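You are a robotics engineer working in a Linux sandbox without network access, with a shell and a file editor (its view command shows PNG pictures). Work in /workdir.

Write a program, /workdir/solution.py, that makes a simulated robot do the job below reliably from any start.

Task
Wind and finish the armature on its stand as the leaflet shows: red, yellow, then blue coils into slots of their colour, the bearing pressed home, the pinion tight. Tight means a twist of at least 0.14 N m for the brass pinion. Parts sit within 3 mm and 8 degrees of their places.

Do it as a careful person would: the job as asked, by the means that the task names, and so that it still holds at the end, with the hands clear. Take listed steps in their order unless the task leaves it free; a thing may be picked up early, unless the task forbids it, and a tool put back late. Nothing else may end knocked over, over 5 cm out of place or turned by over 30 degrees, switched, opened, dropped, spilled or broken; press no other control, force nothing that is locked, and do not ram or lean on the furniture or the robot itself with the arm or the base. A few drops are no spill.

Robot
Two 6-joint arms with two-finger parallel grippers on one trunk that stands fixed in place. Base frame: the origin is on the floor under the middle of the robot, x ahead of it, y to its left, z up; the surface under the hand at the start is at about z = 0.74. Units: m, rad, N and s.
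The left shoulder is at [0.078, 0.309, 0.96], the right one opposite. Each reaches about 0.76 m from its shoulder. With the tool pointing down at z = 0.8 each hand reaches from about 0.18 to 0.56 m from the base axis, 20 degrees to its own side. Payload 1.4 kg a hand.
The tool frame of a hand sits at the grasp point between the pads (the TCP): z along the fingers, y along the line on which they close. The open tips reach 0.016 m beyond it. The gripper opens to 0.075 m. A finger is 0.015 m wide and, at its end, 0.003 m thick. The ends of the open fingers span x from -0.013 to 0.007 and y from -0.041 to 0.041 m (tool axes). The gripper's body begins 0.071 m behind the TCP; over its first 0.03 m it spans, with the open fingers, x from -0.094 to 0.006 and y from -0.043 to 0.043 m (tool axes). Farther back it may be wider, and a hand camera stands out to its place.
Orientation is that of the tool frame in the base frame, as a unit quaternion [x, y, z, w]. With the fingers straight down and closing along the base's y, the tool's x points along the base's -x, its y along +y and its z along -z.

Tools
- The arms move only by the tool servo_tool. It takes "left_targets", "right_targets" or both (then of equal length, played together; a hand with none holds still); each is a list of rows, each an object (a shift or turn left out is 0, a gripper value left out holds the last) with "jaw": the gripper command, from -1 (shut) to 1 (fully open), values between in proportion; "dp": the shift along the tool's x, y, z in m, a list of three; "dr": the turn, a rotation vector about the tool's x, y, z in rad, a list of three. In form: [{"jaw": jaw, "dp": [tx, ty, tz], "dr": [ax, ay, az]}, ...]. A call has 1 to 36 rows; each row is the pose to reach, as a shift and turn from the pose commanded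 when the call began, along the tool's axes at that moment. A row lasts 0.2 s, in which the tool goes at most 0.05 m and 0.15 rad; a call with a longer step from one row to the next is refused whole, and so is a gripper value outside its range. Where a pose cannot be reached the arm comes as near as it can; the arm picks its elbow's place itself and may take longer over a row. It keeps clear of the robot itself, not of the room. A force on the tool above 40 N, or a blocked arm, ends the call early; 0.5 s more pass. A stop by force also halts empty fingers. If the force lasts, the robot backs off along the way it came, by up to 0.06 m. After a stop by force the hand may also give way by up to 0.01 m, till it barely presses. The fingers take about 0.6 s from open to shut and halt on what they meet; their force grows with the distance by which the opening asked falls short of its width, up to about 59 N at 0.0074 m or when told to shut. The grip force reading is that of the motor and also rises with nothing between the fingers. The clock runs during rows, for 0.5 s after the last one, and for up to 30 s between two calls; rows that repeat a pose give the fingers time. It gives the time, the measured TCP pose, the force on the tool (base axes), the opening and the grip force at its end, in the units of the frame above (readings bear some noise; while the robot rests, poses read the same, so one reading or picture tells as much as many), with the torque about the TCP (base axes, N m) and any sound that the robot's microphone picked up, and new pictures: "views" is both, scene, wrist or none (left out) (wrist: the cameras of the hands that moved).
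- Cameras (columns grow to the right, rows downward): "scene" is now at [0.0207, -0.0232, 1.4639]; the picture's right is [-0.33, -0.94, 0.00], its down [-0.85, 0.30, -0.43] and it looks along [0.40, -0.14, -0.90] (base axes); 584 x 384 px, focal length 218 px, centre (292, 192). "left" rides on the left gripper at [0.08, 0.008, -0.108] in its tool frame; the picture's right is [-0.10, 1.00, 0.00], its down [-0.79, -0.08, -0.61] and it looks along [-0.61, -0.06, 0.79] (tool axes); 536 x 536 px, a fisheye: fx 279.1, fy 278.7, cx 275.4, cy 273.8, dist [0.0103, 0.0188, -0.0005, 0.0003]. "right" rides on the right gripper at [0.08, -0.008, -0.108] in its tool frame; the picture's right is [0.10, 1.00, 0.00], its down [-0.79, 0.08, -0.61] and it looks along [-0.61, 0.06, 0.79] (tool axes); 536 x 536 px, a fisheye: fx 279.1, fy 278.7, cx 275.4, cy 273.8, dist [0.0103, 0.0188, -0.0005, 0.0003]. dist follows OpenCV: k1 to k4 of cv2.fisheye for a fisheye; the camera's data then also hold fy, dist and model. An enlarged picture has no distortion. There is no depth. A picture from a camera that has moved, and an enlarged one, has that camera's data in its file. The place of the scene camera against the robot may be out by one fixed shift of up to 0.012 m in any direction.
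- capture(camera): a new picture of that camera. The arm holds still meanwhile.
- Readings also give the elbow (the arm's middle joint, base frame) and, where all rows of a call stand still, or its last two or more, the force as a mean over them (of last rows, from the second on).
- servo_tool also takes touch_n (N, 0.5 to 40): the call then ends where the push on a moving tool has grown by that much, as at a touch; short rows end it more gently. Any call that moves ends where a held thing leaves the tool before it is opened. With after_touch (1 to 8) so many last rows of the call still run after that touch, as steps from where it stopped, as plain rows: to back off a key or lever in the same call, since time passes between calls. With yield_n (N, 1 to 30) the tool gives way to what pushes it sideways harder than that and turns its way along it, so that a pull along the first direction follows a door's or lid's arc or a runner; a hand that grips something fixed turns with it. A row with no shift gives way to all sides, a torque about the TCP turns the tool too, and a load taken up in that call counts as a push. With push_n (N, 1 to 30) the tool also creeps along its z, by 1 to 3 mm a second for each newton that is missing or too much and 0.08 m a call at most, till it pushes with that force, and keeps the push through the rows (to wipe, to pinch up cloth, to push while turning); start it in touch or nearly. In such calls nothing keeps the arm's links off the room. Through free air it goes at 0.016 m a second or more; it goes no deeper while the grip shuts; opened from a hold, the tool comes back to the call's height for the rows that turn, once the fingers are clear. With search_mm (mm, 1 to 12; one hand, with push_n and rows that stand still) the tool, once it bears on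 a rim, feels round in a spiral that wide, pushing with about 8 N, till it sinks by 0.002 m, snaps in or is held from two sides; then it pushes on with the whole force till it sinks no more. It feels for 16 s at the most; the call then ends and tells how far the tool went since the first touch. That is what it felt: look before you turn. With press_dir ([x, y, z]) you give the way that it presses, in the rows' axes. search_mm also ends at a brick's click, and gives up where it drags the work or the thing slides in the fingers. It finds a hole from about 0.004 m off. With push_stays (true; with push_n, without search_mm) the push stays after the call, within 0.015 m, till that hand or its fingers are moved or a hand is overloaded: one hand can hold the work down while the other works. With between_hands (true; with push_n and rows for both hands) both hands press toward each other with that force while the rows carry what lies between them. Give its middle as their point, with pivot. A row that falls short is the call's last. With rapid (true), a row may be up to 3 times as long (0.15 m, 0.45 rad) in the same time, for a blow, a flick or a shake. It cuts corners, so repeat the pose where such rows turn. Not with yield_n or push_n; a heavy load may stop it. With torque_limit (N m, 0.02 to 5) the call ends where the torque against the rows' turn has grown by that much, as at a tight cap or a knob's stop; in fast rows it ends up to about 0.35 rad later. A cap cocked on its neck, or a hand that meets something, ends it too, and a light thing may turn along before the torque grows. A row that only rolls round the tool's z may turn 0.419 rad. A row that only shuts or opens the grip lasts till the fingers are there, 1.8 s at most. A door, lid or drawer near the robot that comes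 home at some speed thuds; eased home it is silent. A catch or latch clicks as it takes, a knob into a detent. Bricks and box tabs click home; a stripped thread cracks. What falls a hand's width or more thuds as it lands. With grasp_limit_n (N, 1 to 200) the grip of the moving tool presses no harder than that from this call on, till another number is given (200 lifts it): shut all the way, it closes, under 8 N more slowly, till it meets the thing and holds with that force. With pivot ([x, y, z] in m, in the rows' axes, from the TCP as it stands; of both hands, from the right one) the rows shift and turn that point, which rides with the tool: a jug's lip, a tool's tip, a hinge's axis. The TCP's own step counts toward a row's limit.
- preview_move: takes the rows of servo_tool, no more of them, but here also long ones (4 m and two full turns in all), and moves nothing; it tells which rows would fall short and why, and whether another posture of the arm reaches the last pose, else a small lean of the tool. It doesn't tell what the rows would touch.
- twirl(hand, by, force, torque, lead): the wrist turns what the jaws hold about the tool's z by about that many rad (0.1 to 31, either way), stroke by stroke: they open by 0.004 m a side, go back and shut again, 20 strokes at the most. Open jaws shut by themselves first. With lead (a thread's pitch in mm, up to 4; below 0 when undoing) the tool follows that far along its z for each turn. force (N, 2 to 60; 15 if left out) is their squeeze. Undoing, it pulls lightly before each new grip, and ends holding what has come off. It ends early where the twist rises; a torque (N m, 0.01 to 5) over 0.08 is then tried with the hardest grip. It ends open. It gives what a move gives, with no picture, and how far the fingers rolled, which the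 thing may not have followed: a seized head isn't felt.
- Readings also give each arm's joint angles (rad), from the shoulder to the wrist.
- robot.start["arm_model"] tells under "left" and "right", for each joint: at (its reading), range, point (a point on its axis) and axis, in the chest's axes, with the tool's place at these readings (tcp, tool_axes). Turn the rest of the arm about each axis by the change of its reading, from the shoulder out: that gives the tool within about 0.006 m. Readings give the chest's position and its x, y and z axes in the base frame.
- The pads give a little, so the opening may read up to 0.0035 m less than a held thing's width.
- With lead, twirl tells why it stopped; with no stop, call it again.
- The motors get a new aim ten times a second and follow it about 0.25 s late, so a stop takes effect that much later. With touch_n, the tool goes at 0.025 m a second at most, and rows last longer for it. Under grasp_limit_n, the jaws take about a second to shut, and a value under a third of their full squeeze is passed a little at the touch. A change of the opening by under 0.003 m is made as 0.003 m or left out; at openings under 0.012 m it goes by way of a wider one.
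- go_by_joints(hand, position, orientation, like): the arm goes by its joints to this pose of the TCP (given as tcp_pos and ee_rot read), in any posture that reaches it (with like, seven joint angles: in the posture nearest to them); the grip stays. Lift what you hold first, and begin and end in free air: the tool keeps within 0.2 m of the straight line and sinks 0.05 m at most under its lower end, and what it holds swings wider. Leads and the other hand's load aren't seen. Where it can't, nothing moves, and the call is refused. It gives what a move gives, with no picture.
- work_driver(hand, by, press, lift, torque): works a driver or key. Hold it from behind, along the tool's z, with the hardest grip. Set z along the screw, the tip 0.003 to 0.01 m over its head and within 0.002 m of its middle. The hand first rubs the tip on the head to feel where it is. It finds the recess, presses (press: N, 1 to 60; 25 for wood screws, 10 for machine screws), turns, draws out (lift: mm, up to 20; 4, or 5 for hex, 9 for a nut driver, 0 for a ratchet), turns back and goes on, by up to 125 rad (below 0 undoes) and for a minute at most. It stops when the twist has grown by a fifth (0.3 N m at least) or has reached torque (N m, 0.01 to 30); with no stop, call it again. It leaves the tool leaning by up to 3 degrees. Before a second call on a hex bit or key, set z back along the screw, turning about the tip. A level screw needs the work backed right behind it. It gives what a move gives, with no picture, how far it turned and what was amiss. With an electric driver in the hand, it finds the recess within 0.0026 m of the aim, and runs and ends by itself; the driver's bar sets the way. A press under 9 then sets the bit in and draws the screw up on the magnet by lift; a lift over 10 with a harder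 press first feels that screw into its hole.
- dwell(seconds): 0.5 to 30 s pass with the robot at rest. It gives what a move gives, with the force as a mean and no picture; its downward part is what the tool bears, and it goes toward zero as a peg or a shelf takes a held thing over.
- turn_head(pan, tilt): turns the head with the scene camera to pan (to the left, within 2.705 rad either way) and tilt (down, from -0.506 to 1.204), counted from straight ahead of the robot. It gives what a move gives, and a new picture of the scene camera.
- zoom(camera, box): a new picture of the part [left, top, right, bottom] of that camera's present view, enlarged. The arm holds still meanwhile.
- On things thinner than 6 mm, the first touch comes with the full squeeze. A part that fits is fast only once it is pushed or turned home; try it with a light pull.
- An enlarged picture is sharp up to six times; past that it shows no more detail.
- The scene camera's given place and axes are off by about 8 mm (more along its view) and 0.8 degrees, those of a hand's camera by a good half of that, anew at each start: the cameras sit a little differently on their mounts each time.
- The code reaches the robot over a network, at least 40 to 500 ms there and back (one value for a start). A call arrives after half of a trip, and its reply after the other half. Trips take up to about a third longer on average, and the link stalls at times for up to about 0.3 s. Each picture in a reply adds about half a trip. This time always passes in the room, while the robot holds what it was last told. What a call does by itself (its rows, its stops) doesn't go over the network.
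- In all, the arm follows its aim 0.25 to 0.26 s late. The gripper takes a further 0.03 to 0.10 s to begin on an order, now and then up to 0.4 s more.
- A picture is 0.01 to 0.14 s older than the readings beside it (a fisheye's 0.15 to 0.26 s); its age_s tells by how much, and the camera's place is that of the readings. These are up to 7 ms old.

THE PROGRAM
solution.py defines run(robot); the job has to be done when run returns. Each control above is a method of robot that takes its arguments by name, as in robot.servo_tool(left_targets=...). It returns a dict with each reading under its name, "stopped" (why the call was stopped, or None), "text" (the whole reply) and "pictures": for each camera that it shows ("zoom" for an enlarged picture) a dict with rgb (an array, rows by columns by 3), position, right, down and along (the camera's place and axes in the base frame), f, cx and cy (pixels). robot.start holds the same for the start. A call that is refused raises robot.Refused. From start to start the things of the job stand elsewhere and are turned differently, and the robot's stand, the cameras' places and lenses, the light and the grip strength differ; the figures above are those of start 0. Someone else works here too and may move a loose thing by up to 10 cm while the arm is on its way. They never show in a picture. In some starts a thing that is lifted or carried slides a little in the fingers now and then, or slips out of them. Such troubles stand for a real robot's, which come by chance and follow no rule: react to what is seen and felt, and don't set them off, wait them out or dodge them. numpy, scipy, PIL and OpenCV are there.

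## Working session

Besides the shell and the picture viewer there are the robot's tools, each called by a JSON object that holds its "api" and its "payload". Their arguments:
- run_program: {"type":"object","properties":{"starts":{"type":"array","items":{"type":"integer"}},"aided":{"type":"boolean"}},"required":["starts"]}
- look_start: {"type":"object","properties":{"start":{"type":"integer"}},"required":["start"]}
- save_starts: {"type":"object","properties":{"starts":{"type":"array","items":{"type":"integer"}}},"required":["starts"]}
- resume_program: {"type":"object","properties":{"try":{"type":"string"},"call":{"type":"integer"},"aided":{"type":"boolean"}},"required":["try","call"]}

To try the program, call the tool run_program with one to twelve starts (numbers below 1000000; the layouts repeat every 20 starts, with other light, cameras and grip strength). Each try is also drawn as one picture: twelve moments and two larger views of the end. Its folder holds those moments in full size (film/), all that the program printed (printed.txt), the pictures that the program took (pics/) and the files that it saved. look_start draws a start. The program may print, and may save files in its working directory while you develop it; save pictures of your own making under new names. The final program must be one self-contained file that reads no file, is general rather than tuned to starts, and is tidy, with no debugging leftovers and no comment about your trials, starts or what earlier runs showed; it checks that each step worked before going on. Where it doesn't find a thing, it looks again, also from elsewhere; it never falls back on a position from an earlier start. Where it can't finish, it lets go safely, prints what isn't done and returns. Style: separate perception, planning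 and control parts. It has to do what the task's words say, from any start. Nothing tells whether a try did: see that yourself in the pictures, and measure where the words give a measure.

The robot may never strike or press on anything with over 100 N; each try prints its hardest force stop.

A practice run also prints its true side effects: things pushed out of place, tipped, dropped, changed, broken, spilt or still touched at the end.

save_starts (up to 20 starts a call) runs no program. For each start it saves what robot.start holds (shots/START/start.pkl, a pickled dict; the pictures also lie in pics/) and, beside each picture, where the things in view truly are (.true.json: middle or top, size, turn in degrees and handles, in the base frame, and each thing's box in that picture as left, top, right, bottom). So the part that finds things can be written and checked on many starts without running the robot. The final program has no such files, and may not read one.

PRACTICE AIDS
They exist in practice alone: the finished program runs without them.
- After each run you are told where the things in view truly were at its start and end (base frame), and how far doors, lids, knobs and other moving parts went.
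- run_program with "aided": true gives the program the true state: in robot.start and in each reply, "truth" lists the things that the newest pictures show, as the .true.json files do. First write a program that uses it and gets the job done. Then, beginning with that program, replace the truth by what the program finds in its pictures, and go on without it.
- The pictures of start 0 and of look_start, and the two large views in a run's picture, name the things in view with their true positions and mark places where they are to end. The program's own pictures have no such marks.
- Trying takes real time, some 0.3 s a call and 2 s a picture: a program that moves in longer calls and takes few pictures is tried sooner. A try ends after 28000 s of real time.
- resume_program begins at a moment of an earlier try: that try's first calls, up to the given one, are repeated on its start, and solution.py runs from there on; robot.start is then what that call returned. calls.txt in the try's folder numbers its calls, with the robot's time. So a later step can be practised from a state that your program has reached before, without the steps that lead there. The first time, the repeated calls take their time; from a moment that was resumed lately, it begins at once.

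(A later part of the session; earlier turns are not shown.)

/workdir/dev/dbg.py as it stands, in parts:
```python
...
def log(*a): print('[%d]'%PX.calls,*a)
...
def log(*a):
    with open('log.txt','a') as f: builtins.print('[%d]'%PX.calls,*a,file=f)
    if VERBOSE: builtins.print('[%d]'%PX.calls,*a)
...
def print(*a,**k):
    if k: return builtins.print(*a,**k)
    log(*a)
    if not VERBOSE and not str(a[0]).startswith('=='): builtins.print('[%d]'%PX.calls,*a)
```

{"api": "run_program", "payload": {"starts": [2,3,5,9,11,14]}}

```text
start 2: the program ran to its end; ended at 1053 s after 551 calls; force stops 0; side effects: none; picture: runs/078_start2/film.png
truly, at the start (base frame, m): unwound core middle [0.53, -0.26, 0.828], turned -70.0 degrees; red sleeved coil middle [0.495, 0.038, 0.768], turned 0.0 degrees; red sleeved coil middle [0.495, 0.08, 0.768], turned 0.0 degrees; yellow sleeved coil middle [0.495, 0.122, 0.772], turned 0.0 degrees; yellow sleeved coil middle [0.495, 0.164, 0.772], turned 0.0 degrees; blue sleeved coil middle [0.495, 0.206, 0.776], turned 0.0 degrees; blue sleeved coil middle [0.495, 0.248, 0.776], turned 0.0 degrees; binding band middle [0.468, -0.395, 0.746], turned -109.0 degrees; shaft collar middle [0.317, -0.109, 0.744], turned -81.0 degrees; cooling fan middle [0.339, -0.215, 0.745], turned -113.0 degrees; ball bearing middle [0.368, -0.32, 0.744], turned -78.0 degrees; brass pinion middle [0.559, -0.455, 0.749], turned -74.0 degrees
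truly, at the end (base frame, m): unwound core middle [0.455, -0.1, 0.833], turned -92.0 degrees; red sleeved coil middle [0.495, 0.038, 0.768], turned 0.0 degrees; red sleeved coil middle [0.495, 0.08, 0.768], turned 0.0 degrees; yellow sleeved coil middle [0.495, 0.122, 0.772], turned 0.0 degrees; yellow sleeved coil middle [0.495, 0.164, 0.772], turned 0.0 degrees; blue sleeved coil middle [0.495, 0.206, 0.776], turned 0.0 degrees; blue sleeved coil middle [0.495, 0.248, 0.776], turned 0.0 degrees; binding band middle [0.455, -0.099, 0.852], turned -56.0 degrees; shaft collar middle [0.454, -0.1, 0.879], turned 8.0 degrees; cooling fan middle [0.454, -0.1, 0.887], turned 0.0 degrees; ball bearing middle [0.454, -0.1, 0.897], turned -52.0 degrees; brass pinion middle [0.454, -0.1, 0.91], turned -35.0 degrees
[71] MOVED band [ 536.3 -336.4  740. ] right 20 0
[115]    unreachable collar [209.4 -87.3 740. ]
[115]    unreachable collar [ 208.2 -122.   740. ]
[115]    unreachable collar [222.5 -55.1 740. ]
[115]    unreachable collar [ 218.9 -155.   740. ]
[130] MOVED collar [ 240.2 -182.4  740. ] right -12 30
[233] MOVED fan [ 235.3 -173.8  740. ] right -24 0
[314] MOVED bearing [ 258.2 -294.1  740. ] right 20 -90
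[362]    [362] heard snap
[384] MOVED pinion [ 632.7 -492.6  740. ] right 36 0

start 3: the program ran to its end; ended at 1036 s after 581 calls; force stops 0; side effects: none; picture: runs/078_start3/film.png
truly, at the start (base frame, m): unwound core middle [0.53, -0.26, 0.828], turned -70.0 degrees; red sleeved coil middle [0.495, 0.038, 0.768], turned 0.0 degrees; red sleeved coil middle [0.495, 0.08, 0.768], turned 0.0 degrees; yellow sleeved coil middle [0.495, 0.122, 0.772], turned 0.0 degrees; yellow sleeved coil middle [0.495, 0.164, 0.772], turned 0.0 degrees; blue sleeved coil middle [0.495, 0.206, 0.776], turned 0.0 degrees; blue sleeved coil middle [0.495, 0.248, 0.776], turned 0.0 degrees; binding band middle [0.549, -0.379, 0.746], turned -127.0 degrees; shaft collar middle [0.322, -0.123, 0.744], turned -88.0 degrees; cooling fan middle [0.375, -0.262, 0.745], turned -71.0 degrees; ball bearing middle [0.364, -0.346, 0.744], turned -111.0 degrees; brass pinion middle [0.625, -0.439, 0.749], turned -65.0 degrees
truly, at the end (base frame, m): unwound core middle [0.454, -0.1, 0.833], turned -92.0 degrees; red sleeved coil middle [0.495, 0.038, 0.768], turned 0.0 degrees; red sleeved coil middle [0.495, 0.08, 0.768], turned 0.0 degrees; yellow sleeved coil middle [0.495, 0.122, 0.772], turned 0.0 degrees; yellow sleeved coil middle [0.495, 0.164, 0.772], turned 0.0 degrees; blue sleeved coil middle [0.495, 0.206, 0.776], turned 0.0 degrees; blue sleeved coil middle [0.495, 0.248, 0.776], turned 0.0 degrees; binding band middle [0.455, -0.099, 0.852], turned -93.0 degrees; shaft collar middle [0.454, -0.1, 0.879], turned -36.0 degrees; cooling fan middle [0.453, -0.1, 0.887], turned -104.0 degrees; ball bearing middle [0.454, -0.1, 0.897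], turned -80.0 degrees; brass pinion middle [0.454, -0.1, 0.91], turned 170.0 degrees
[73] MOVED band [ 643.  -364.8  740. ] right 30 0
[130] MOVED collar [ 232.4 -172.3  740. ] right -24 0
[228] move failed the fan is not seen where it should be
[305] MOVED bearing [ 261.5 -351.6  740. ] right 20 -75
[382]    [382] heard snap
[406] MOVED pinion [ 716.6 -421.   740. ] right 44 0

start 5: the program ran to its end; ended at 1113 s after 601 calls; force stops 0; side effects: none; picture: runs/078_start5/film.png
truly, at the start (base frame, m): unwound core middle [0.53, -0.26, 0.828], turned -70.0 degrees; red sleeved coil middle [0.495, 0.038, 0.768], turned 0.0 degrees; red sleeved coil middle [0.495, 0.08, 0.768], turned 0.0 degrees; yellow sleeved coil middle [0.495, 0.122, 0.772], turned 0.0 degrees; yellow sleeved coil middle [0.495, 0.164, 0.772], turned 0.0 degrees; blue sleeved coil middle [0.495, 0.206, 0.776], turned 0.0 degrees; blue sleeved coil middle [0.495, 0.248, 0.776], turned 0.0 degrees; binding band middle [0.515, -0.349, 0.746], turned -82.0 degrees; shaft collar middle [0.564, -0.095, 0.744], turned -79.0 degrees; cooling fan middle [0.346, -0.284, 0.745], turned -125.0 degrees; ball bearing middle [0.494, -0.441, 0.744], turned -101.0 degrees; brass pinion middle [0.637, -0.397, 0.749], turned -63.0 degrees
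truly, at the end (base frame, m): unwound core middle [0.455, -0.1, 0.832], turned -92.0 degrees; red sleeved coil middle [0.495, 0.038, 0.768], turned 0.0 degrees; red sleeved coil middle [0.495, 0.08, 0.768], turned 0.0 degrees; yellow sleeved coil middle [0.495, 0.122, 0.772], turned 0.0 degrees; yellow sleeved coil middle [0.495, 0.164, 0.772], turned 0.0 degrees; blue sleeved coil middle [0.495, 0.206, 0.776], turned 0.0 degrees; blue sleeved coil middle [0.495, 0.248, 0.776], turned 0.0 degrees; binding band middle [0.457, -0.1, 0.852], turned -46.0 degrees; shaft collar middle [0.455, -0.1, 0.879], turned -171.0 degrees; cooling fan middle [0.455, -0.101, 0.887], turned -33.0 degrees; ball bearing middle [0.455, -0.1, 0.897], turned -63.0 degrees; brass pinion middle [0.455, -0.1, 0.91], turned -32.0 degrees
[80] MOVED band [ 593.4 -270.9  740. ] right 20 0
[134] MOVED collar [610.8   4.6 740. ] right 36 15
[220] MOVED fan [ 247.7 -275.7  740. ] right -12 45
[312] MOVED bearing [ 587.9 -427.3  740. ] right 30 0
[350]    [350] heard snap
[358]    unreachable pinion [ 725.  -361.4  740. ]
[358]    unreachable pinion [ 721.9 -395.9  740. ]
[358]    unreachable pinion [ 707.2 -427.4  740. ]
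[371] MOVED pinion [ 716.  -327.8  740. ] right 44 0

start 9: the program ran to its end; ended at 875 s after 501 calls; force stops 0; side effects: none; picture: runs/078_start9/film.png
truly, at the start (base frame, m): unwound core middle [0.53, -0.26, 0.828], turned -70.0 degrees; red sleeved coil middle [0.495, 0.038, 0.768], turned 0.0 degrees; red sleeved coil middle [0.495, 0.08, 0.768], turned 0.0 degrees; yellow sleeved coil middle [0.495, 0.122, 0.772], turned 0.0 degrees; yellow sleeved coil middle [0.495, 0.164, 0.772], turned 0.0 degrees; blue sleeved coil middle [0.495, 0.206, 0.776], turned 0.0 degrees; blue sleeved coil middle [0.495, 0.248, 0.776], turned 0.0 degrees; binding band middle [0.503, -0.37, 0.746], turned -67.0 degrees; shaft collar middle [0.326, -0.098, 0.744], turned -69.0 degrees; cooling fan middle [0.369, -0.202, 0.745], turned -83.0 degrees; ball bearing middle [0.363, -0.336, 0.744], turned -124.0 degrees; brass pinion middle [0.432, -0.417, 0.749], turned -91.0 degrees; leaflet middle [0.729, -0.167, 0.873], turned -92.0 degrees
truly, at the end (base frame, m): unwound core middle [0.455, -0.1, 0.833], turned -92.0 degrees; red sleeved coil middle [0.495, 0.038, 0.768], turned 0.0 degrees; red sleeved coil middle [0.495, 0.08, 0.768], turned 0.0 degrees; yellow sleeved coil middle [0.495, 0.122, 0.772], turned 0.0 degrees; yellow sleeved coil middle [0.495, 0.164, 0.772], turned 0.0 degrees; blue sleeved coil middle [0.495, 0.206, 0.776], turned 0.0 degrees; blue sleeved coil middle [0.495, 0.248, 0.776], turned 0.0 degrees; binding band middle [0.458, -0.098, 0.852], turned -18.0 degrees; shaft collar middle [0.454, -0.1, 0.879], turned -171.0 degrees; cooling fan middle [0.454, -0.1, 0.887], turned -75.0 degrees; ball bearing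 middle [0.454, -0.1, 0.897], turned -93.0 degrees; brass pinion middle [0.454, -0.1, 0.91], turned -48.0 degrees
[82] MOVED band [ 589.6 -447.2  740. ] right 20 0
[132] MOVED collar [237.5 -75.6 740. ] right -12 0
[212] MOVED fan [ 277.2 -202.8  740. ] right 20 30
[290] MOVED bearing [ 275.  -329.8  740. ] right 20 -75
[331]    [331] heard snap
[352] MOVED pinion [ 544.2 -432.1  740. ] right 20 0

start 11: the program ran to its end; ended at 1637 s after 841 calls; force stops 1, the hardest at 40 N; side effects: none; picture: runs/078_start11/film.png
truly, at the start (base frame, m): unwound core middle [0.53, -0.26, 0.828], turned -70.0 degrees; red sleeved coil middle [0.495, 0.038, 0.768], turned 0.0 degrees; red sleeved coil middle [0.495, 0.08, 0.768], turned 0.0 degrees; yellow sleeved coil middle [0.495, 0.122, 0.772], turned 0.0 degrees; yellow sleeved coil middle [0.495, 0.164, 0.772], turned 0.0 degrees; blue sleeved coil middle [0.495, 0.206, 0.776], turned 0.0 degrees; blue sleeved coil middle [0.495, 0.248, 0.776], turned 0.0 degrees; binding band middle [0.574, -0.359, 0.746], turned -66.0 degrees; shaft collar middle [0.449, -0.243, 0.744], turned -119.0 degrees; cooling fan middle [0.381, -0.338, 0.745], turned -123.0 degrees; ball bearing middle [0.368, -0.421, 0.744], turned -119.0 degrees; brass pinion middle [0.549, -0.46, 0.749], turned -84.0 degrees
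truly, at the end (base frame, m): unwound core middle [0.455, -0.1, 0.833], turned -92.0 degrees; red sleeved coil middle [0.495, 0.038, 0.768], turned 0.0 degrees; red sleeved coil middle [0.495, 0.08, 0.768], turned 0.0 degrees; yellow sleeved coil middle [0.495, 0.122, 0.772], turned 0.0 degrees; yellow sleeved coil middle [0.495, 0.164, 0.772], turned 0.0 degrees; blue sleeved coil middle [0.495, 0.206, 0.776], turned 0.0 degrees; blue sleeved coil middle [0.495, 0.248, 0.776], turned 0.0 degrees; binding band middle [0.455, -0.099, 0.852], turned -30.0 degrees; shaft collar middle [0.454, -0.1, 0.879], turned -97.0 degrees; cooling fan middle [0.454, -0.1, 0.887], turned -92.0 degrees; ball bearing middle [0.454, -0.1, 0.897], turned 166.0 degrees; brass pinion middle [0.454, -0.1, 0.91], turned -40.0 degrees
[62] went amiss: the core does not sit in its stand
[66]    [66] STOPPED stopped in row 11 (right hand): the force on the tool passed its limit at 40 N (the readings are from after the stop); the commanded pose is now the measured one
[66] went amiss: stopped in row 11 (right hand): the force on the tool passed its limit at 40 N (the readings are from after the stop); the commanded pose is now the measured one
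[84] went amiss: the core is not between the fingers
[189] MOVED band [ 690.2 -366.6  740. ] right 36 0
[254] MOVED collar [ 541.8 -180.4  740. ] right 20 0
[365] MOVED fan [ 294.7 -321.5  740. ] right 20 -60
[458]    [458] STOPPED stopped in row 4 (right hand): the held thing left the tool; the commanded pose is now the measured one
[458] move failed stopped in row 4 (right hand): the held thing left the tool; the commanded pose is now the measured one
[474] went amiss: the bearing is not between the fingers
[575] went amiss: the bearing does not come to rest over the shaft
[644]    [644] heard snap
[665] MOVED pinion [ 665.1 -473.3  740. ] right 36 0

start 14: the program ran to its end; ended at 890 s after 458 calls; force stops 0; side effects: none; picture: runs/078_start14/film.png
truly, at the start (base frame, m): unwound core middle [0.53, -0.26, 0.828], turned -70.0 degrees; red sleeved coil middle [0.495, 0.038, 0.768], turned 0.0 degrees; red sleeved coil middle [0.495, 0.08, 0.768], turned 0.0 degrees; yellow sleeved coil middle [0.495, 0.122, 0.772], turned 0.0 degrees; yellow sleeved coil middle [0.495, 0.164, 0.772], turned 0.0 degrees; blue sleeved coil middle [0.495, 0.206, 0.776], turned 0.0 degrees; blue sleeved coil middle [0.495, 0.248, 0.776], turned 0.0 degrees; binding band middle [0.593, -0.359, 0.746], turned -102.0 degrees; shaft collar middle [0.363, -0.149, 0.744], turned -115.0 degrees; cooling fan middle [0.436, -0.306, 0.745], turned -73.0 degrees; ball bearing middle [0.483, -0.426, 0.744], turned -80.0 degrees; brass pinion middle [0.409, -0.406, 0.749], turned -129.0 degrees
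truly, at the end (base frame, m): unwound core middle [0.455, -0.1, 0.833], turned -92.0 degrees; red sleeved coil middle [0.495, 0.038, 0.768], turned 0.0 degrees; red sleeved coil middle [0.495, 0.08, 0.768], turned 0.0 degrees; yellow sleeved coil middle [0.495, 0.122, 0.772], turned 0.0 degrees; yellow sleeved coil middle [0.495, 0.164, 0.772], turned 0.0 degrees; blue sleeved coil middle [0.495, 0.206, 0.776], turned 0.0 degrees; blue sleeved coil middle [0.495, 0.248, 0.776], turned 0.0 degrees; binding band middle [0.458, -0.098, 0.852], turned -72.0 degrees; shaft collar middle [0.454, -0.1, 0.879], turned -118.0 degrees; cooling fan middle [0.455, -0.1, 0.887], turned -49.0 degrees; ball bearing middle [0.454, -0.1, 0.897], turned -40.0 degrees; brass pinion middle [0.454, -0.099, 0.91], turned -91.0 degrees
[78] MOVED band [ 693.5 -398.7  740. ] right 44 0
[140] MOVED collar [ 276.3 -117.   740. ] right 20 30
[202] MOVED fan [ 345.8 -315.3  740. ] right 20 0
[257] MOVED bearing [ 589.9 -447.1  740. ] right 20 0
[294]    [294] heard snap
[316] MOVED pinion [ 318.7 -413.   740. ] right 20 -30
```

```bash
cd /workdir && sed -n 1,110p runs/078_start11/log.txt | cut -c1-220
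```

```text
[6]   found stand [467.3 -96.4 740. ] 0.83 0.90
[7]   found core [ 543.4 -256.3  842. ] 0.78 0.86
[10]   found rack [503.5 144.3 740. ] 0.63 0.80
[13]   found band [ 590.6 -358.5  740. ] 0.76 0.95
[14]   found collar [ 461.9 -240.6  740. ] 0.95 0.96
[15]   found fan [ 393.6 -335.9  740. ] 0.96 1.00
[16]   found bearing [ 381.2 -421.   740. ] 0.87 0.68
[17]   found pinion [ 565.9 -460.8  740. ] 0.87 0.86
[20]   calibrate left stand 0.89 [-13.1 -16.4  11. ] [-3.2 -1.4  2.7]
[22]   calibrate left rack 0.73 [ 1.5 -0.3 -2.4] [-0.2  0.2 -0.4]
[26]   calibrate right stand 0.88 [-12.9   8.8   8.5] [ 3.8 -1.1 -1.2]
[28]   calibrate right core 0.99 [-1.6 -2.1 -1. ] [-0.2  0.   0.1]
[28] == checkpoint bench call 28
[28] --- core right 30 10
[38]   in hand 0.95 [-1.8 -0.3 -0.5] [-0.4  0.1 -0.4]
[38]   core over stand [-3.3 -2.2 45.4] [-1.   1.4 -0.3]
[41]   in hand 0.94 [-0. -0. -0.] [-0.  0. -0.]
[41]   core over stand [-3.   1.5 50.6] [-1.1  1.1  0.3]
[44]   in hand 0.94 [-0. -0.  0.] [ 0. -0. -0.]
[44]   core over stand [-0.3  1.5 51. ] [-0.6  0.6  0.2]
[47]   in hand 0.95 [-0. -0.  0.] [ 0. -0. -0.]
[47]   core over stand [ 2.5  0.8 35.6] [-0.6  0.5 -0.2]
[51]   in hand 0.95 [-0. -0.  0.] [-0. -0. -0.]
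[51]   core over stand [ 0.9  1.1 35.6] [-0.5  0.9 -0.3]
[54]   in hand 0.94 [-0. -0. -0.] [ 0.  -0.1 -0. ]
[54]   core over stand [ 1.3  0.1 17.2] [-0.7  0.3  0.1]
[56]   in hand 0.94 [-0. -0.  0.] [ 0. -0. -0.]
[56]   core over stand [ 1.3 -0.  17.1] [-0.7  0.3  0.1]
[59]   in hand 0.94 [-0. -0.  0.] [ 0.  -0.1 -0. ]
[59]   core over stand [ 0.3  0.4 -2.1] [-0.3  0.1 -0.4]
[62]   core seated [ 2.6 -4.2 -2.8] [ 1.7  2.1 -0.2]
[62] went amiss: the core does not sit in its stand
[66]    [66] STOPPED stopped in row 11 (right hand): the force on the tool passed its limit at 40 N (the readings are from after the stop); the commanded pose is now the measured one
[66] went amiss: stopped in row 11 (right hand): the force on the tool passed its limit at 40 N (the readings are from after the stop); the commanded pose is now the measured one
[72]   found core [468.2 -90.7 842. ] 0.54 0.93
[73]   found band [ 590.5 -358.5  740. ] 0.73 0.89
[74]   found collar [ 461.9 -240.6  740. ] 0.95 0.97
[75]   found fan [ 393.7 -335.9  740. ] 0.95 1.00
[76]   found bearing [ 381.2 -421.1  740. ] 0.86 0.68
[77]   found pinion [ 565.9 -460.8  740. ] 0.86 0.88
[77] --- core right 32 30
[84] went amiss: the core is not between the fingers
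[91]   found core [467.3 -95.3 842. ] 0.89 0.92
[92]   found band [ 590.5 -358.5  740. ] 0.72 0.89
[93]   found collar [ 461.9 -240.6  740. ] 0.95 0.96
[94]   found fan [ 393.7 -335.9  740. ] 0.97 1.00
[95]   found bearing [ 381.2 -421.   740. ] 0.87 0.68
[96]   found pinion [ 565.8 -460.7  740. ] 0.88 0.89
[96] --- core right 30 30
[107]   in hand 0.94 [-2.7 -1.4 -2.8] [-2.9  2.4  0.6]
[107]   core over stand [-7.3  0.9 31.7] [-3.7  5.   0.6]
[110]   in hand 0.94 [ 0.  0. -0.] [0. 0. 0.]
[110]   core over stand [-0.   5.8 43.1] [ 0.6  2.6 -0.9]
[113]   in hand 0.94 [ 0. -0. -0.] [ 0. -0. -0.]
[113]   core over stand [-1.5  3.5 44.1] [-0.8  2.   0.5]
[116]   in hand 0.94 [-0. -0.  0.] [0. 0. 0.]
[116]   core over stand [-0.8  3.1 43.1] [-0.8  1.8 -0.6]
[119]   in hand 0.94 [ 0.  0. -0.] [ 0. -0. -0.]
[119]   core over stand [-0.7  1.7 32.4] [-1.   1.2  0.1]
[122]   in hand 0.94 [-0. -0. -0.] [ 0. -0. -0.]
[122]   core over stand [ 1.4  2.8 33.1] [-0.7  0.6  0. ]
[125]   in hand 0.94 [ 0.  0. -0.] [-0.  0.  0.]
[125]   core over stand [ 2.1  3.1 35.4] [-0.6  0.3  0.2]
[128]   in hand 0.94 [-0.  0. -0.] [0. 0. 0.]
[128]   core over stand [-1.5  5.5 35.5] [0.2 1.4 0.5]
[131]   in hand 0.94 [-0. -0. -0.] [ 0.  0. -0.]
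[131]   core over stand [-0.7 -2.4 33.5] [-0.7  0.9 -0.4]
[134]   in hand 0.93 [ 0.  0. -0.] [0. 0. 0.]
[134]   core over stand [ 5.1  4.3 42.9] [-0.3 -0.5 -0.1]
[137]   in hand 0.94 [-0. -0.  0.] [ 0.  0. -0.]
[137]   core over stand [-0.7  0.9 34.7] [-1.1  0.5  0.1]
[140]   in hand 1.00 [1.1 0.5 0.1] [-5.1 10.2  1.8]
[140]   core over stand [ 9.1  9.7 27.8] [-3.7  9.2  2. ]
[144]   in hand 1.00 [-0. -0.  0.] [ 0. -0. -0.]
[144]   core over stand [10.6 11.3 56.8] [-3.5  8.8  1.6]
[147]   in hand 1.00 [-0. -0. -0.] [ 0.  -0.  -0.1]
[147]   core over stand [-1.3 -0.6 52.5] [-0.7  1.2 -1.3]
[150]   in hand 1.00 [-0. -0.  0.] [ 0.  -0.  -0.1]
[150]   core over stand [-1.8  4.7 42.5] [0.2 2.3 0. ]
[153]   in hand 1.00 [-0. -0. -0.] [ 0. -0. -0.]
[153]   core over stand [-0.9 -1.2 34. ] [-0.8  1.1 -0.6]
[159]   in hand 1.00 [-0.1 -0.  -0. ] [ 0.  -0.  -0.1]
[159]   core over stand [ 0.4  1.6 35.5] [-0.1  0.7  0.1]
[163]   in hand 1.00 [-0.1 -0.  -0. ] [ 0.  -0.  -0.1]
[163]   core over stand [ 1.2  0.7 35.8] [-0.4  0.4 -0.6]
[166]   in hand 1.00 [0.1 0.1 0. ] [-0.9  1.6  0.2]
[166]   core over stand [ 3.9  3.1 17. ] [-1.3  2.3  0.5]
[168]   in hand 1.00 [-0. -0. -0.] [ 0.  0. -0.]
[168]   core over stand [ 3.9  3.1 16.9] [-1.2  2.3  0.5]
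[171]   in hand 1.00 [0. 0. 0.] [-0.  0.  0.]
[171]   core over stand [ 1.9  0.8 -2.1] [-0.2  0.6 -0.9]
[174]   core seated [-0.2 -0.1 -3.3] [-0.2  0.3 -0.8]
[175] == checkpoint stand call 175
[175] --- band right 36 -7 -7 -5.5
[178]   ring at [ 584.1 -358.3  740.8] 0.6
[180]   ring at [ 583.6 -357.9  740.8] 0.6
[181]   at ring [-2.2 -9.7  0.1] [-0.5  0.3 -0.6] dq [-28.6 -39.    3.4  12.6  31.6 -27.4] F [-0.8  0.4  0.5] w 74.7
[184]   in hand 0.58 [ 0.1 -0.3 -0.7] [-0.6 -0.2 -0.6]
[189] MOVED band [ 690.2 -366.6  740. ] right 36 0
[195]   found band [ 703.4 -363.1  740. ] 0.72 0.83
[196]   found collar [ 461.9 -240.6  740. ] 0.95 0.96
[197]   found fan [ 393.7 -335.9  740. ] 0.96 1.00
[198]   found bearing [ 381.1 -421.   740. ] 0.87 0.69
[199]   found pinion [ 565.8 -460.7  740. ] 0.87 0.86
[199] --- band right 44 -7 51 -7.2
[201]   ring at [ 694.8 -365.9  741. ] 0.6
[203]   ring at [ 693.7 -364.1  741. ] 0.6
[206]   at ring [ -0.3 -10.3   1.1] [-0.2 -0.8  0.7] dq [-23.9 -46.8   8.    5.9  26.3 -33.2] F [-3.1 -1.2  0.1] w 74.6
[209]   in hand 0.51 [-1.  -0.4 -0.6] [-0.8  0.1  0.8]
[216] --- band right 20 51 27 -0.0
```

```bash
cd /workdir && awk '/^\[(3[0-9]|4[0-9]|5[0-9]|6[0-9])\]/{p=1} /^\[70\]/{p=0} p' runs/078_start11/replies.txt | grep -v "^$" | grep -E "^\[|right_force|right_width|right_tcp|stopped|heard" | cut -c1-160 | paste -sd' ' | sed 's/ \[\([0-9]*\)\] /\n[\1] /g' | cut -c1-260; ls runs/078_start11/fits | head -40
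```

```text
[30] zoom {'camera': 'right', 'box': [204, 133, 342, 270]}
[31] servo_tool {'right_targets': 8} right_tcp_pos: [0.5305, -0.2605, 0.8705] right_force: [1.8, -0.2, 0.3] right_width: 0.075
[32] zoom {'camera': 'right', 'box': [198, 145, 352, 299]}
[33] servo_tool {'right_targets': 8} right_tcp_pos: [0.5297, -0.2602, 0.8493] right_force: [-1.8, -0.3, -1.0] right_width: 0.075
[34] servo_tool {'right_targets': 3, 'grasp_limit_n': 40} right_tcp_pos: [0.5301, -0.2607, 0.8495] right_force: [2.0, -0.1, 0.2] right_width: 0.0598
[35] servo_tool {'right_targets': 15} right_tcp_pos: [0.5279, -0.26, 0.9007] right_force: [8.8, 0.4, -5.3] right_width: 0.0598
[36] servo_tool {'right_targets': 14} right_tcp_pos: [0.4491, -0.0971, 0.9022] right_force: [0.6, -0.4, -7.2] right_width: 0.0598
[37] zoom {'camera': 'right', 'box': [153, 26, 402, 275]}
[38] zoom {'camera': 'right', 'box': [179, 180, 361, 362]}
[39] servo_tool {'right_targets': 6} right_tcp_pos: [0.4494, -0.094, 0.9075] right_force: [-1.2, -1.2, -8.0] right_width: 0.0598
[40] zoom {'camera': 'right', 'box': [152, 26, 398, 273]}
[41] zoom {'camera': 'right', 'box': [179, 180, 361, 362]}
[42] servo_tool {'right_targets': 4} right_tcp_pos: [0.4525, -0.0947, 0.9077] right_force: [-0.7, 1.0, -5.5] right_width: 0.0598
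[43] zoom {'camera': 'right', 'box': [151, 20, 401, 270]}
[44] zoom {'camera': 'right', 'box': [179, 180, 361, 362]}
[45] servo_tool {'right_targets': 7} right_tcp_pos: [0.455, -0.0943, 0.8924] right_force: [1.2, -0.3, -5.7] right_width: 0.0598
[46] zoom {'camera': 'right', 'box': [141, 18, 407, 283]}
[47] zoom {'camera': 'right', 'box': [179, 180, 361, 362]}
[48] servo_tool {'right_targets': 6} right_tcp_pos: [0.4529, -0.0939, 0.8923] right_force: [1.3, 0.7, -5.9] right_width: 0.0598
[49] servo_tool {'right_targets': 6} right_tcp_pos: [0.4533, -0.0939, 0.8922] right_force: [-1.8, -1.7, -6.8] right_width: 0.0598
[50] zoom {'camera': 'right', 'box': [143, 21, 407, 285]}
[51] zoom {'camera': 'right', 'box': [179, 180, 361, 362]}
[52] servo_tool {'right_targets': 8} right_tcp_pos: [0.4535, -0.0948, 0.874] right_force: [1.5, 0.5, -6.0] right_width: 0.0598
[53] zoom {'camera': 'right', 'box': [134, 22, 418, 306]}
[54] zoom {'camera': 'right', 'box': [179, 180, 361, 362]}
[55] zoom {'camera': 'right', 'box': [134, 21, 418, 305]}
[56] zoom {'camera': 'right', 'box': [179, 180, 361, 362]}
[57] servo_tool {'right_targets': 7} right_tcp_pos: [0.4526, -0.0938, 0.8547] right_force: [-5.3, -2.9, -6.6] right_width: 0.0598
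[58] zoom {'camera': 'right', 'box': [120, 26, 426, 332]}
[59] zoom {'camera': 'right', 'box': [179, 180, 361, 362]}
[60] servo_tool {'right_targets': 2} right_tcp_pos: [0.4522, -0.0937, 0.854] right_force: [-3.2, -2.1, -4.7] right_width: 0.0598
[61] servo_tool {'right_targets': 3} right_tcp_pos: [0.4523, -0.0936, 0.8542] right_force: [-0.6, -1.5, -1.7] right_width: 0.0749
[62] zoom {'camera': 'right', 'box': [179, 180, 361, 362]}
[63] servo_tool {'right_targets': 2} right_tcp_pos: [0.4524, -0.0934, 0.8543] right_force: [-0.9, -2.0, -1.0] right_width: 0.0749
[64] servo_tool {'right_targets': 3} right_tcp_pos: [0.4525, -0.0933, 0.8544] right_force: [-1.2, -1.4, -0.6] right_width: 0.0749
[65] servo_tool {'right_targets': 9} right_tcp_pos: [0.4536, -0.0931, 0.8861] right_force: [-0.1, 0.1, -0.5] right_width: 0.0749
[66] servo_tool {'right_targets': 24} right_tcp_pos: [0.4524, -0.1698, 0.9195] right_force: [-3.2, 2.2, -0.3] right_width: 0.0749 stopped in row 11 (right hand): the force on the tool passed its limit at 40 N (the readings are from after the stop); the command
[67] servo_tool {'right_targets': 2} right_tcp_pos: [0.449, -0.1571, 0.9175] right_force: [-6.8, -0.2, -0.6] right_width: 0.0749
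[68] servo_tool {'right_targets': 3} right_tcp_pos: [0.4492, -0.1572, 0.9175] right_force: [-6.2, 0.3, -1.1] right_width: 0.0749
[69] servo_tool {'right_targets': 10} right_tcp_pos: [0.4536, -0.1493, 0.9454] right_force: [-4.8, -1.5, -1.7] right_width: 0.0749
011_coil.jpg
011_coil.pkl
030_core.jpg
030_core.pkl
032_core.jpg
032_core.pkl
037_stand.jpg
037_stand.pkl
038_core.jpg
038_core.pkl
040_stand.jpg
040_stand.pkl
041_core.jpg
041_core.pkl
043_stand.jpg
043_stand.pkl
044_core.jpg
044_core.pkl
046_stand.jpg
046_stand.pkl
047_core.jpg
047_core.pkl
050_stand.jpg
050_stand.pkl
051_core.jpg
051_core.pkl
053_stand.jpg
053_stand.pkl
054_core.jpg
054_core.pkl
055_stand.jpg
055_stand.pkl
056_core.jpg
056_core.pkl
058_stand.jpg
058_stand.pkl
059_core.jpg
059_core.pkl
062_core.jpg
062_core.pkl
```

```bash
cd /workdir && python3 - <<'EOF'
import glob,re,numpy as np
L=[]
for f in sorted(glob.glob('runs/*/log.txt')):
    for l in open(f):
        if 'core seated' in l:
            v=[float(x) for x in re.findall(r'-?\d+\.?\d*',l.split('seated')[1])]
            L.append((np.hypot(v[3],v[4]),v,f))
print(len(L)); a=np.array([x[0] for x in L]); print(np.percentile(a,[50,90,99]))
for x in sorted(L,key=lambda x:-x[0])[:6]: print(x)
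z=np.array([x[1][2] for x in L]); print('z',z.min(),z.max()); t=np.array([x[1][5] for x in L]); print('turn',t.min(),t.max())
EOF
grep -h "went amiss\|^\[[0-9]*\] amiss" runs/0[5-7]*/printed.txt runs/0[5-7]*/log.txt 2>/dev/null | sed 's/^\[[0-9]*\] *//' | cut -c1-90 | sort | uniq -c | sort -rn | head -30; sed -n 1,60p src/30_shapes.py
```

```text
76
[0.56568542 0.75106761 2.93376572]
(np.float64(2.973213749463701), [2.6, -4.0, -2.5, 2.0, 2.2, 0.2], 'runs/067_start9125/log.txt')
(np.float64(2.9206163733020465), [2.9, -3.4, -3.2, 1.8, 2.3, 0.1], 'runs/067_start11547/log.txt')
(np.float64(2.884441020371191), [3.6, -4.1, -2.9, 1.6, 2.4, -0.1], 'runs/056_start72/log.txt')
(np.float64(2.701851217221259), [2.6, -4.2, -2.8, 1.7, 2.1, -0.2], 'runs/078_start11/log.txt')
(np.float64(2.6870057685088806), [3.0, -4.0, -2.8, 1.9, 1.9, 0.3], 'runs/059_start74/log.txt')
(np.float64(0.8602325267042626), [-0.3, -1.1, -1.7, -0.5, 0.7, -0.2], 'runs/056_start72/log.txt')
z -3.3 -1.7
turn -0.8 0.4
     62 went amiss: dropped
     12 went amiss: the collar does not go over the shaft
      8 went amiss: the collar is not seen where it should be
      8 <run_path>.Unfinished: it went amiss too often
      8     raise Unfinished("it went amiss too often")
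      5 went amiss: the right arm falls short of its goal
      4 went amiss: the pinion is not seen where it should be
      4 went amiss: the collar does not come to rest over the shaft
      3 went amiss: the fan is not seen where it should be
      3 went amiss: the band is not seen where it should be
      2 went amiss: the core is not between the fingers
      2 went amiss: the core does not sit in its stand
      2 went amiss: the bearing is not seen where it should be
      2 went amiss: the bearing is not between the fingers
      2 went amiss: the bearing does not come to rest over the shaft
      2 went amiss: the armature is not seen where it should be
      2 went amiss: stopped in row 9 (right hand): the held thing left the tool; the commanded pos
      2 went amiss: stopped in row 11 (right hand): the force on the tool passed its limit at 40 N
      2 FAILED the collar Unfinished('it went amiss too often')
      1 went amiss: stopped in row 7 (right hand): the held thing left the tool; the commanded pos
      1 went amiss: stopped in row 10 (right hand): the held thing left the tool; the commanded po
      1 stopped, since it went amiss too often; not done: the bearing, the pinion
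# ======================================================================================
# Perception: the shapes of the things (millimetres, each in its own frame, z up)
# ======================================================================================

is_red = colour(0, 11, 0.45)
is_yellow = colour(50, 9, 0.55)
is_blue = colour(222, 14, 0.45)
is_stand_blue = colour(203, 22, 0.17, 0.75)
is_copper = colour(20, 10, 0.45)
is_wire = colour(18, 8, 0.5)
is_wood = colour(32, 9, 0.27, 0.68)
is_teal = colour(168, 13, 0.35)
is_green = colour(148, 18, 0.2, darkest=8)
is_brass = colour(41, 8, 0.45)
is_cream = colour(50, 18, 0.13, 0.48)
COIL_COLOURS = {"red": is_red, "yellow": is_yellow, "blue": is_blue}

LIGHTER, DARKER, MUCH_DARKER = brighter(1.15), brighter(0.87), brighter(0.72)
EDGE_OF = {tint: border_of(tint) for tint in (is_red, is_yellow, is_blue, is_stand_blue, is_wood,
                                              is_teal, is_green, is_brass, is_cream)}
HOLE_IN = {tint: between(tint, 0.7) for tint in (is_red, is_yellow, is_blue, is_wood)}
BOSS_FOOT, BOSS_RIM = brighter(0.9, is_stand_blue), brighter(1.15, is_stand_blue)


def on_stand(inner, outer):
    return ~is_stand_blue(inner) & is_stand_blue(outer)


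def copper_edge(inner, outer):
    other = (outer[..., 1] < inner[..., 1] - 0.13) | (np.abs(wrap(outer[..., 0] - inner[..., 0], 360.0)) > 13)
    return is_copper(inner) & other


def any_edge(inner, outer):
    return (np.abs(inner[..., 2] - outer[..., 2]) > 0.08 * outer[..., 2]) | (outer[..., 1] > inner[..., 1] + 0.15)


def fingers_shape(opening, eye):
    """Both fingers at this opening, in the tool's frame."""
    outline, half = Outline(eye), opening / MM / 2
    for side in (-1, 1):
        outer = [(6, side * (half + y), z) for y, z in ((2.94, 14.5), (7.66, -12), (11.78, -22), (16.77, -34))]
        inner = [(x, side * (half + y), z)
                 for x, y, z in ((-4, -0.2, 13), (-15.4, 0.2, 5), (-24.2, 0.7, -5), (-41.9, 1.8, -27))]
        for corners, inward in ((outer, -side * Y), (inner, side * Y)):
            for start, end in zip(corners, corners[1:]):
                outline.line(start, end, inward, MUCH_DARKER)
        outline.line((5.5, side * (half + 0.9), 16), (5.5, side * (half + 2.1), 16), -Z, MUCH_DARKER, 0.3)
    return outline


def stand_shape(eye):
    """Origin on the bench under the socket; the socket's slot runs along y."""
    outline = Outline(eye)
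    outline.silhouette(np.vstack([rectangle(50 - dx, 60 - dy, z) for dx, dy, z in (
        (0, 2.5, 0), (2.5, 0, 0), (0, 2.5, 6.9), (2.5, 0, 6.9), (1.8, 1.8, 10.6))]), EDGE_OF[is_stand_blue], 150)
    for corner in rectangle(38, 48):
        outline.silhouette(corner + rings((4.2, 10.6), (4.2, 13.2), (3.6, 13.8), count=6)[:, [1, 0, 2]], on_stand, 18)
    outline.hide(20, 0, 40)
    outline.circle(20.1, 10.6, BOSS_FOOT, (0, 1), side=1)
```

View /workdir/runs/078_start11/fits/062_core.jpg

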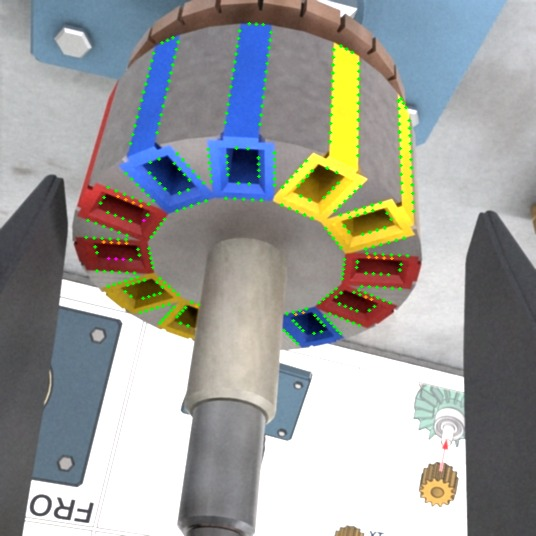

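```bash
cd /workdir && for r in 067_start9125 067_start11547 056_start72 059_start74; do echo "== $r"; grep -n "core seated\|amiss\|STOPPED\|^\[[0-9]*\] --- core" runs/$r/log.txt | cut -c1-160 | head -8; done; grep -n "forget(" src/*.py
```

```text
== 067_start9125
14:[28] --- core right 30 10
27:[55]   core seated [ 2.6 -4.  -2.5] [2.  2.2 0.2]
36:[76] --- core right 32 30
49:[104]   core seated [-0.9 -0.7 -2.6] [-0.4  0.4  0.1]
== 067_start11547
14:[27] --- core right 21 1
27:[54]   core seated [ 2.9 -3.4 -3.2] [1.8 2.3 0.1]
35:[75] --- core right 32 31
50:[106]   core seated [-0.6 -1.3 -3.1] [-0.5  0.4  0. ]
== 056_start72
14:[28] --- core right 21 1
27:[55]   core seated [ 3.6 -4.1 -2.9] [ 1.6  2.4 -0.1]
36:[71] --- core right 22 21
51:[102]   core seated [-0.3 -1.1 -1.7] [-0.5  0.7 -0.2]
== 059_start74
14:[28] --- core right 30 11
15:[35]    [35] STOPPED stopped in row 12 (right hand): the held thing left the tool; the commanded pose is now the measured one
24:[51] --- core right 23 1
37:[79]   core seated [ 3.  -4.  -2.8] [1.9 1.9 0.3]
46:[95] --- core right 32 31
61:[126]   core seated [-0.4 -1.4 -3. ] [-0.3  0.4 -0.2]
src/70_bench.py:92:            self.forget(place)
src/70_bench.py:96:    def forget(self, name):
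src/80_job.py:87:            bench.forget(thing.name)
src/80_job.py:158:        self.bench.forget(ring.name)
src/80_job.py:179:        bench.forget("unseen")
src/80_job.py:212:        bench.forget("core")
src/80_job.py:285:        self.bench.forget(place)
src/80_job.py:337:        self.bench.forget(ring.name)
src/80_job.py:383:        self.bench.forget(ring.name)
```

```bash
cd /workdir && awk '/^\[(7[7-9]|8[0-9]|9[0-9]|10[0-7])\]/{p=1} /^\[108\]/{p=0} p' runs/078_start11/replies.txt | grep -v "^$" | grep -E "^\[|right_force|right_width|right_finger|right_tcp|stopped|heard" | cut -c1-160 | paste -sd' ' | sed 's/ \[\([0-9]*\)\] /\n[\1] /g' | grep servo | cut -c1-260; grep -E "^\[(7[7-9]|8[0-9]|9[0-9]|10[0-7])\]" runs/078_start11/fits/log.txt; awk '/^\[(45[0-9]|46[0-9]|47[0-9]|48[0-9]|5[0-7][0-9])\]/' runs/078_start11/log.txt | cut -c1-170
```

```text
[78] servo_tool {'right_targets': 25} right_tcp_pos: [0.4564, -0.079, 0.9526] right_force: [2.9, 2.2, 0.3] right_width: 0.0749 right_finger_force: 0.1
[79] servo_tool {'right_targets': 10} right_tcp_pos: [0.4537, -0.0789, 0.8958] right_force: [-4.9, -2.4, -2.2] right_width: 0.0749 right_finger_force: 0.0
[81] servo_tool {'right_targets': 9} right_tcp_pos: [0.4513, -0.0764, 0.8697] right_force: [-1.1, -0.9, -0.6] right_width: 0.0749 right_finger_force: 0.0
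[83] servo_tool {'right_targets': 8} right_tcp_pos: [0.4577, -0.0794, 0.8639] right_force: [-0.4, -2.0, 3.0] right_width: 0.0749 right_finger_force: 0.7
[84] servo_tool {'right_targets': 3, 'grasp_limit_n': 40} right_tcp_pos: [0.4607, -0.0814, 0.8642] right_force: [-0.5, -1.1, 2.8] right_width: 0.0501 right_finger_force: 0.3
[85] servo_tool {'right_targets': 2} right_tcp_pos: [0.4607, -0.0814, 0.8642] right_force: [0.4, -0.2, 2.8] right_width: 0.0501 right_finger_force: 0.5
[86] servo_tool {'right_targets': 3} right_tcp_pos: [0.4597, -0.0799, 0.8639] right_force: [-0.6, -0.4, 2.2] right_width: 0.0642 right_finger_force: 0.0
[87] servo_tool {'right_targets': 9} right_tcp_pos: [0.4653, -0.0735, 0.8936] right_force: [5.3, 1.6, 1.6] right_width: 0.0642 right_finger_force: 0.0
[88] servo_tool {'right_targets': 29} right_tcp_pos: [0.2167, -0.5004, 0.9852] right_force: [-1.2, 0.2, -1.4] right_width: 0.075 right_finger_force: 0.0
[89] servo_tool {'right_targets': 5} right_tcp_pos: [0.2132, -0.5042, 0.9889] right_force: [-0.6, 0.5, 0.3] right_width: 0.075 right_finger_force: 0.1
[97] servo_tool {'right_targets': 25} right_tcp_pos: [0.4585, -0.0894, 0.9563] right_force: [5.6, 2.4, 2.0] right_width: 0.075 right_finger_force: 0.1
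[98] servo_tool {'right_targets': 10} right_tcp_pos: [0.4524, -0.0862, 0.896] right_force: [-6.4, -4.1, -1.9] right_width: 0.075 right_finger_force: 0.0
[100] servo_tool {'right_targets': 8} right_tcp_pos: [0.4522, -0.0902, 0.8678] right_force: [-1.6, -0.6, -1.0] right_width: 0.075 right_finger_force: 0.0
[102] servo_tool {'right_targets': 7} right_tcp_pos: [0.4525, -0.0917, 0.8558] right_force: [-6.0, -3.1, -0.3] right_width: 0.075 right_finger_force: 0.2
[103] servo_tool {'right_targets': 3, 'grasp_limit_n': 40} right_tcp_pos: [0.4529, -0.0916, 0.856] right_force: [-4.9, -3.7, -0.2] right_width: 0.0597 right_finger_force: 35.6
[104] servo_tool {'right_targets': 15} right_tcp_pos: [0.4578, -0.0894, 0.9089] right_force: [5.4, 2.3, -5.8] right_width: 0.0597 right_finger_force: 35.9
[105] servo_tool {'right_targets': 4} right_tcp_pos: [0.4463, -0.0942, 0.8919] right_force: [-1.1, -0.7, -8.6] right_width: 0.0597 right_finger_force: 35.4
[80] core share 1.00 off [ 0.6 -0.1  3.3] [-2.8  0.4 -0. ]
[82] core share 0.99 off [ 0.6 -1.3  0.3] [-0.1 -0.  -0.1]
[99] core share 1.00 off [ 0.8 -0.8  3.2] [0.3 0.1 0.1]
[101] core share 1.00 off [-0.2  0.6  0.5] [ 0.1 -0.   0.1]
[106] stand share 0.42 off [3.5 2.3 1.5] [ 3.  -1.9  0.2]
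[106] stand share 0.44 off [3.5 2.3 1.4] [ 3.  -1.9  0.3]
[106] stand share 0.54 off [ 5.1  3.8 -5.2] [ 0.8 -0.3  0.1]
[106] stand share 0.31 off [-1.1  0.   5.1] [1.5 2.7 0.3]
[107] core share 0.94 off [-0.5 -0.1  0.2] [-2.9  2.4  0.6]
[451]   ring at [ 377.5 -418.4  739.3] 0.3
[454]   at ring [ 9.5 -3.5  1. ] [ 1.7 -3.   0.5] dq [-33.1 -40.8   8.4  10.5  13.2 -21.9] F [ 0.  -2.2  5.6] w 41.0
[457]   in hand 0.88 [ 2.2 -0.8 -0.5] [-1.6  0.4 -0.3]
[458]    [458] STOPPED stopped in row 4 (right hand): the held thing left the tool; the commanded pose is now the measured one
[458] move failed stopped in row 4 (right hand): the held thing left the tool; the commanded pose is now the measured one
[464]   found bearing [ 432.6 -482.9  740. ] 0.85 0.66
[465]   found pinion [ 565.9 -460.7  740. ] 0.87 0.87
[465] --- bearing right 20 -29 27 -0.0
[467]   ring at [ 426.7 -481.5  738.9] 0.3
[469]   ring at [ 426.5 -482.2  739.3] 0.4
[473]   at ring [ 7.9 17.  -6.7] [ 2.  -0.4  1. ] dq [-2.7 -5.1  7.2  8.5 26.2 -5.1] F [-0.1  0.6  1.4] w 38.9
[474] went amiss: the bearing is not between the fingers
[480]   found bearing [ 432.  -484.2  740. ] 0.86 0.67
[481]   found pinion [ 565.9 -460.8  740. ] 0.86 0.89
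[481] --- bearing right 20 -29 27 -0.0
[483]   ring at [ 426.1 -483.3  739.6] 0.3
[485]   ring at [ 426.2 -483.2  739.4] 0.4
[486]   at ring [2.8 1.1 0.4] [-0.2 -0.6  0.1] dq [ -7.6 -20.4   9.   -8.6  22.1  -3.5] F [ 3.  -1.3 -2.3] w 40.3
[489]   in hand 0.89 [ 0.5 -0.3  0.8] [-0.2 -0.2 -0.6]
[502]   in hand 0.91 [ 0.  0. -0.] [ 0.   0.  -0.6]
[502]   on core [  4.2 -10.1  67.8] tip 1.0 gap 1.2 miss [-4.1 10.2 -0. ] lean [-0.01  0.13]
[505]   in hand 0.91 [-0.1 -0.1  0.1] [ 0.   0.  -0.6]
[505]   on core [ 0.2 -3.8 83.1] tip 2.5 gap 16.5 miss [ 1.1  4.5 -0. ] lean [ 0.22 -0.09]
[508]   in hand 0.90 [ 0.1  0.1 -0.1] [-0.  -0.  -0.7]
[508]   on core [ 1.2 -7.3 67. ] tip 0.7 gap 0.4 miss [-1.2  7.3  0. ] lean [ 0.03 -0.03]
[511]   in hand 0.91 [-0.1 -0.1  0.1] [ 0.   0.  -0.5]
[511]   on core [-1.6 -1.  82.8] tip 2.0 gap 16.2 miss [ 2.9  1.8 -0. ] lean [0.24 0.01]
[514]   in hand 0.88 [ 0.  0. -0.] [ 0.  -0.   0.3]
[514]   on core [ 4.7 -7.7 71.6] tip 0.4 gap 5.0 miss [-4.2  7.9  0. ] lean [0.12 0.03]
[517]   in hand 0.91 [-0.2 -0.1  0.1] [-0.1  0.1  1.2]
[517]   on core [-0.3 -0.6 71.3] tip 1.4 gap 4.7 miss [ 0.7  0.8 -0. ] lean [ 0.14 -0.01]
[520]   in hand 0.91 [ 0.  0. -0.] [ 0.  -0.  -0.1]
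[520]   dipped [-0.3 -0.6 65.3] gap -1.3 lean [-0.04 -0.16]
[523]   in hand 0.90 [ 0.  0. -0.] [0. 0. 0.]
[523]   dipped [-0.3 -0.6 65.3] gap -1.3 lean [-0.02 -0.2 ]
[526]   in hand 0.92 [ 0.1  0.  -0.1] [-0.  -0.  -0.6]
[526]   on core [ 0.8 -0.9 81.9] tip 2.0 gap 15.3 miss [ 0.5  1.5 -0. ] lean [0.22 0.09]
[529]   in hand 0.89 [-0.1 -0.   0.1] [ 0.1 -0.  -0. ]
[529]   on core [ 5.5 -7.6 73.1] tip 0.6 gap 6.5 miss [-5.   7.9  0. ] lean [0.18 0.01]
[532]   in hand 0.90 [ 0. -0. -0.] [-0.1  0.   0.7]
[532]   on core [ 0.9  1.6 72.8] tip 1.0 gap 6.2 miss [-0.3 -1.3 -0. ] lean [ 0.14 -0.03]
[542]   in hand 0.88 [-0.1  0.   0.1] [ 0.  -0.  -0.5]
[542]   on core [ 1.  -0.9 73.5] tip 1.5 gap 6.9 miss [-0.3  1.3 -0. ] lean [ 0.1  -0.02]
[552]   in hand 0.91 [-0.1 -0.   0.1] [-0.   0.   0.7]
[552]   on core [ 1.  -1.4 74.5] tip 1.5 gap 7.9 miss [-0.3  1.8 -0. ] lean [0.05 0.02]
[562]   in hand 0.89 [ 0.  0. -0.] [ 0.   0.  -0.7]
[562]   on core [ 1.5 -1.4 75.6] tip 1.5 gap 9.0 miss [-0.7  1.8 -0. ] lean [ 0.14 -0.01]
[565]   in hand 0.90 [ 0.2  0.1 -0.1] [ 0.1 -0.1  0.4]
[565]   on core [ 2.  -7.  68.1] tip 0.5 gap 1.5 miss [-1.9  7.1 -0. ] lean [0.07 0.05]
[568]   in hand 0.91 [-0. -0. -0.] [-0.   0.  -0.9]
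[568]   on core [-0.4  0.7 83.7] tip 1.8 gap 17.1 miss [ 1.8  0.  -0. ] lean [ 0.27 -0.02]
[571]   in hand 0.91 [ 0.2  0.1 -0.1] [ 0.  -0.1  0.3]
[571]   on core [ 2.5 -5.8 69.5] tip 0.3 gap 2.9 miss [-2.2  5.9  0. ] lean [ 0.07 -0.  ]
[574]   in hand 0.90 [-0.1 -0.1  0.1] [-0.   0.1 -0.2]
[574]   on core [ 0.5 -0.1 80.8] tip 1.4 gap 14.2 miss [ 0.7  0.7 -0. ] lean [0.19 0.1 ]
[575] went amiss: the bearing does not come to rest over the shaft
```

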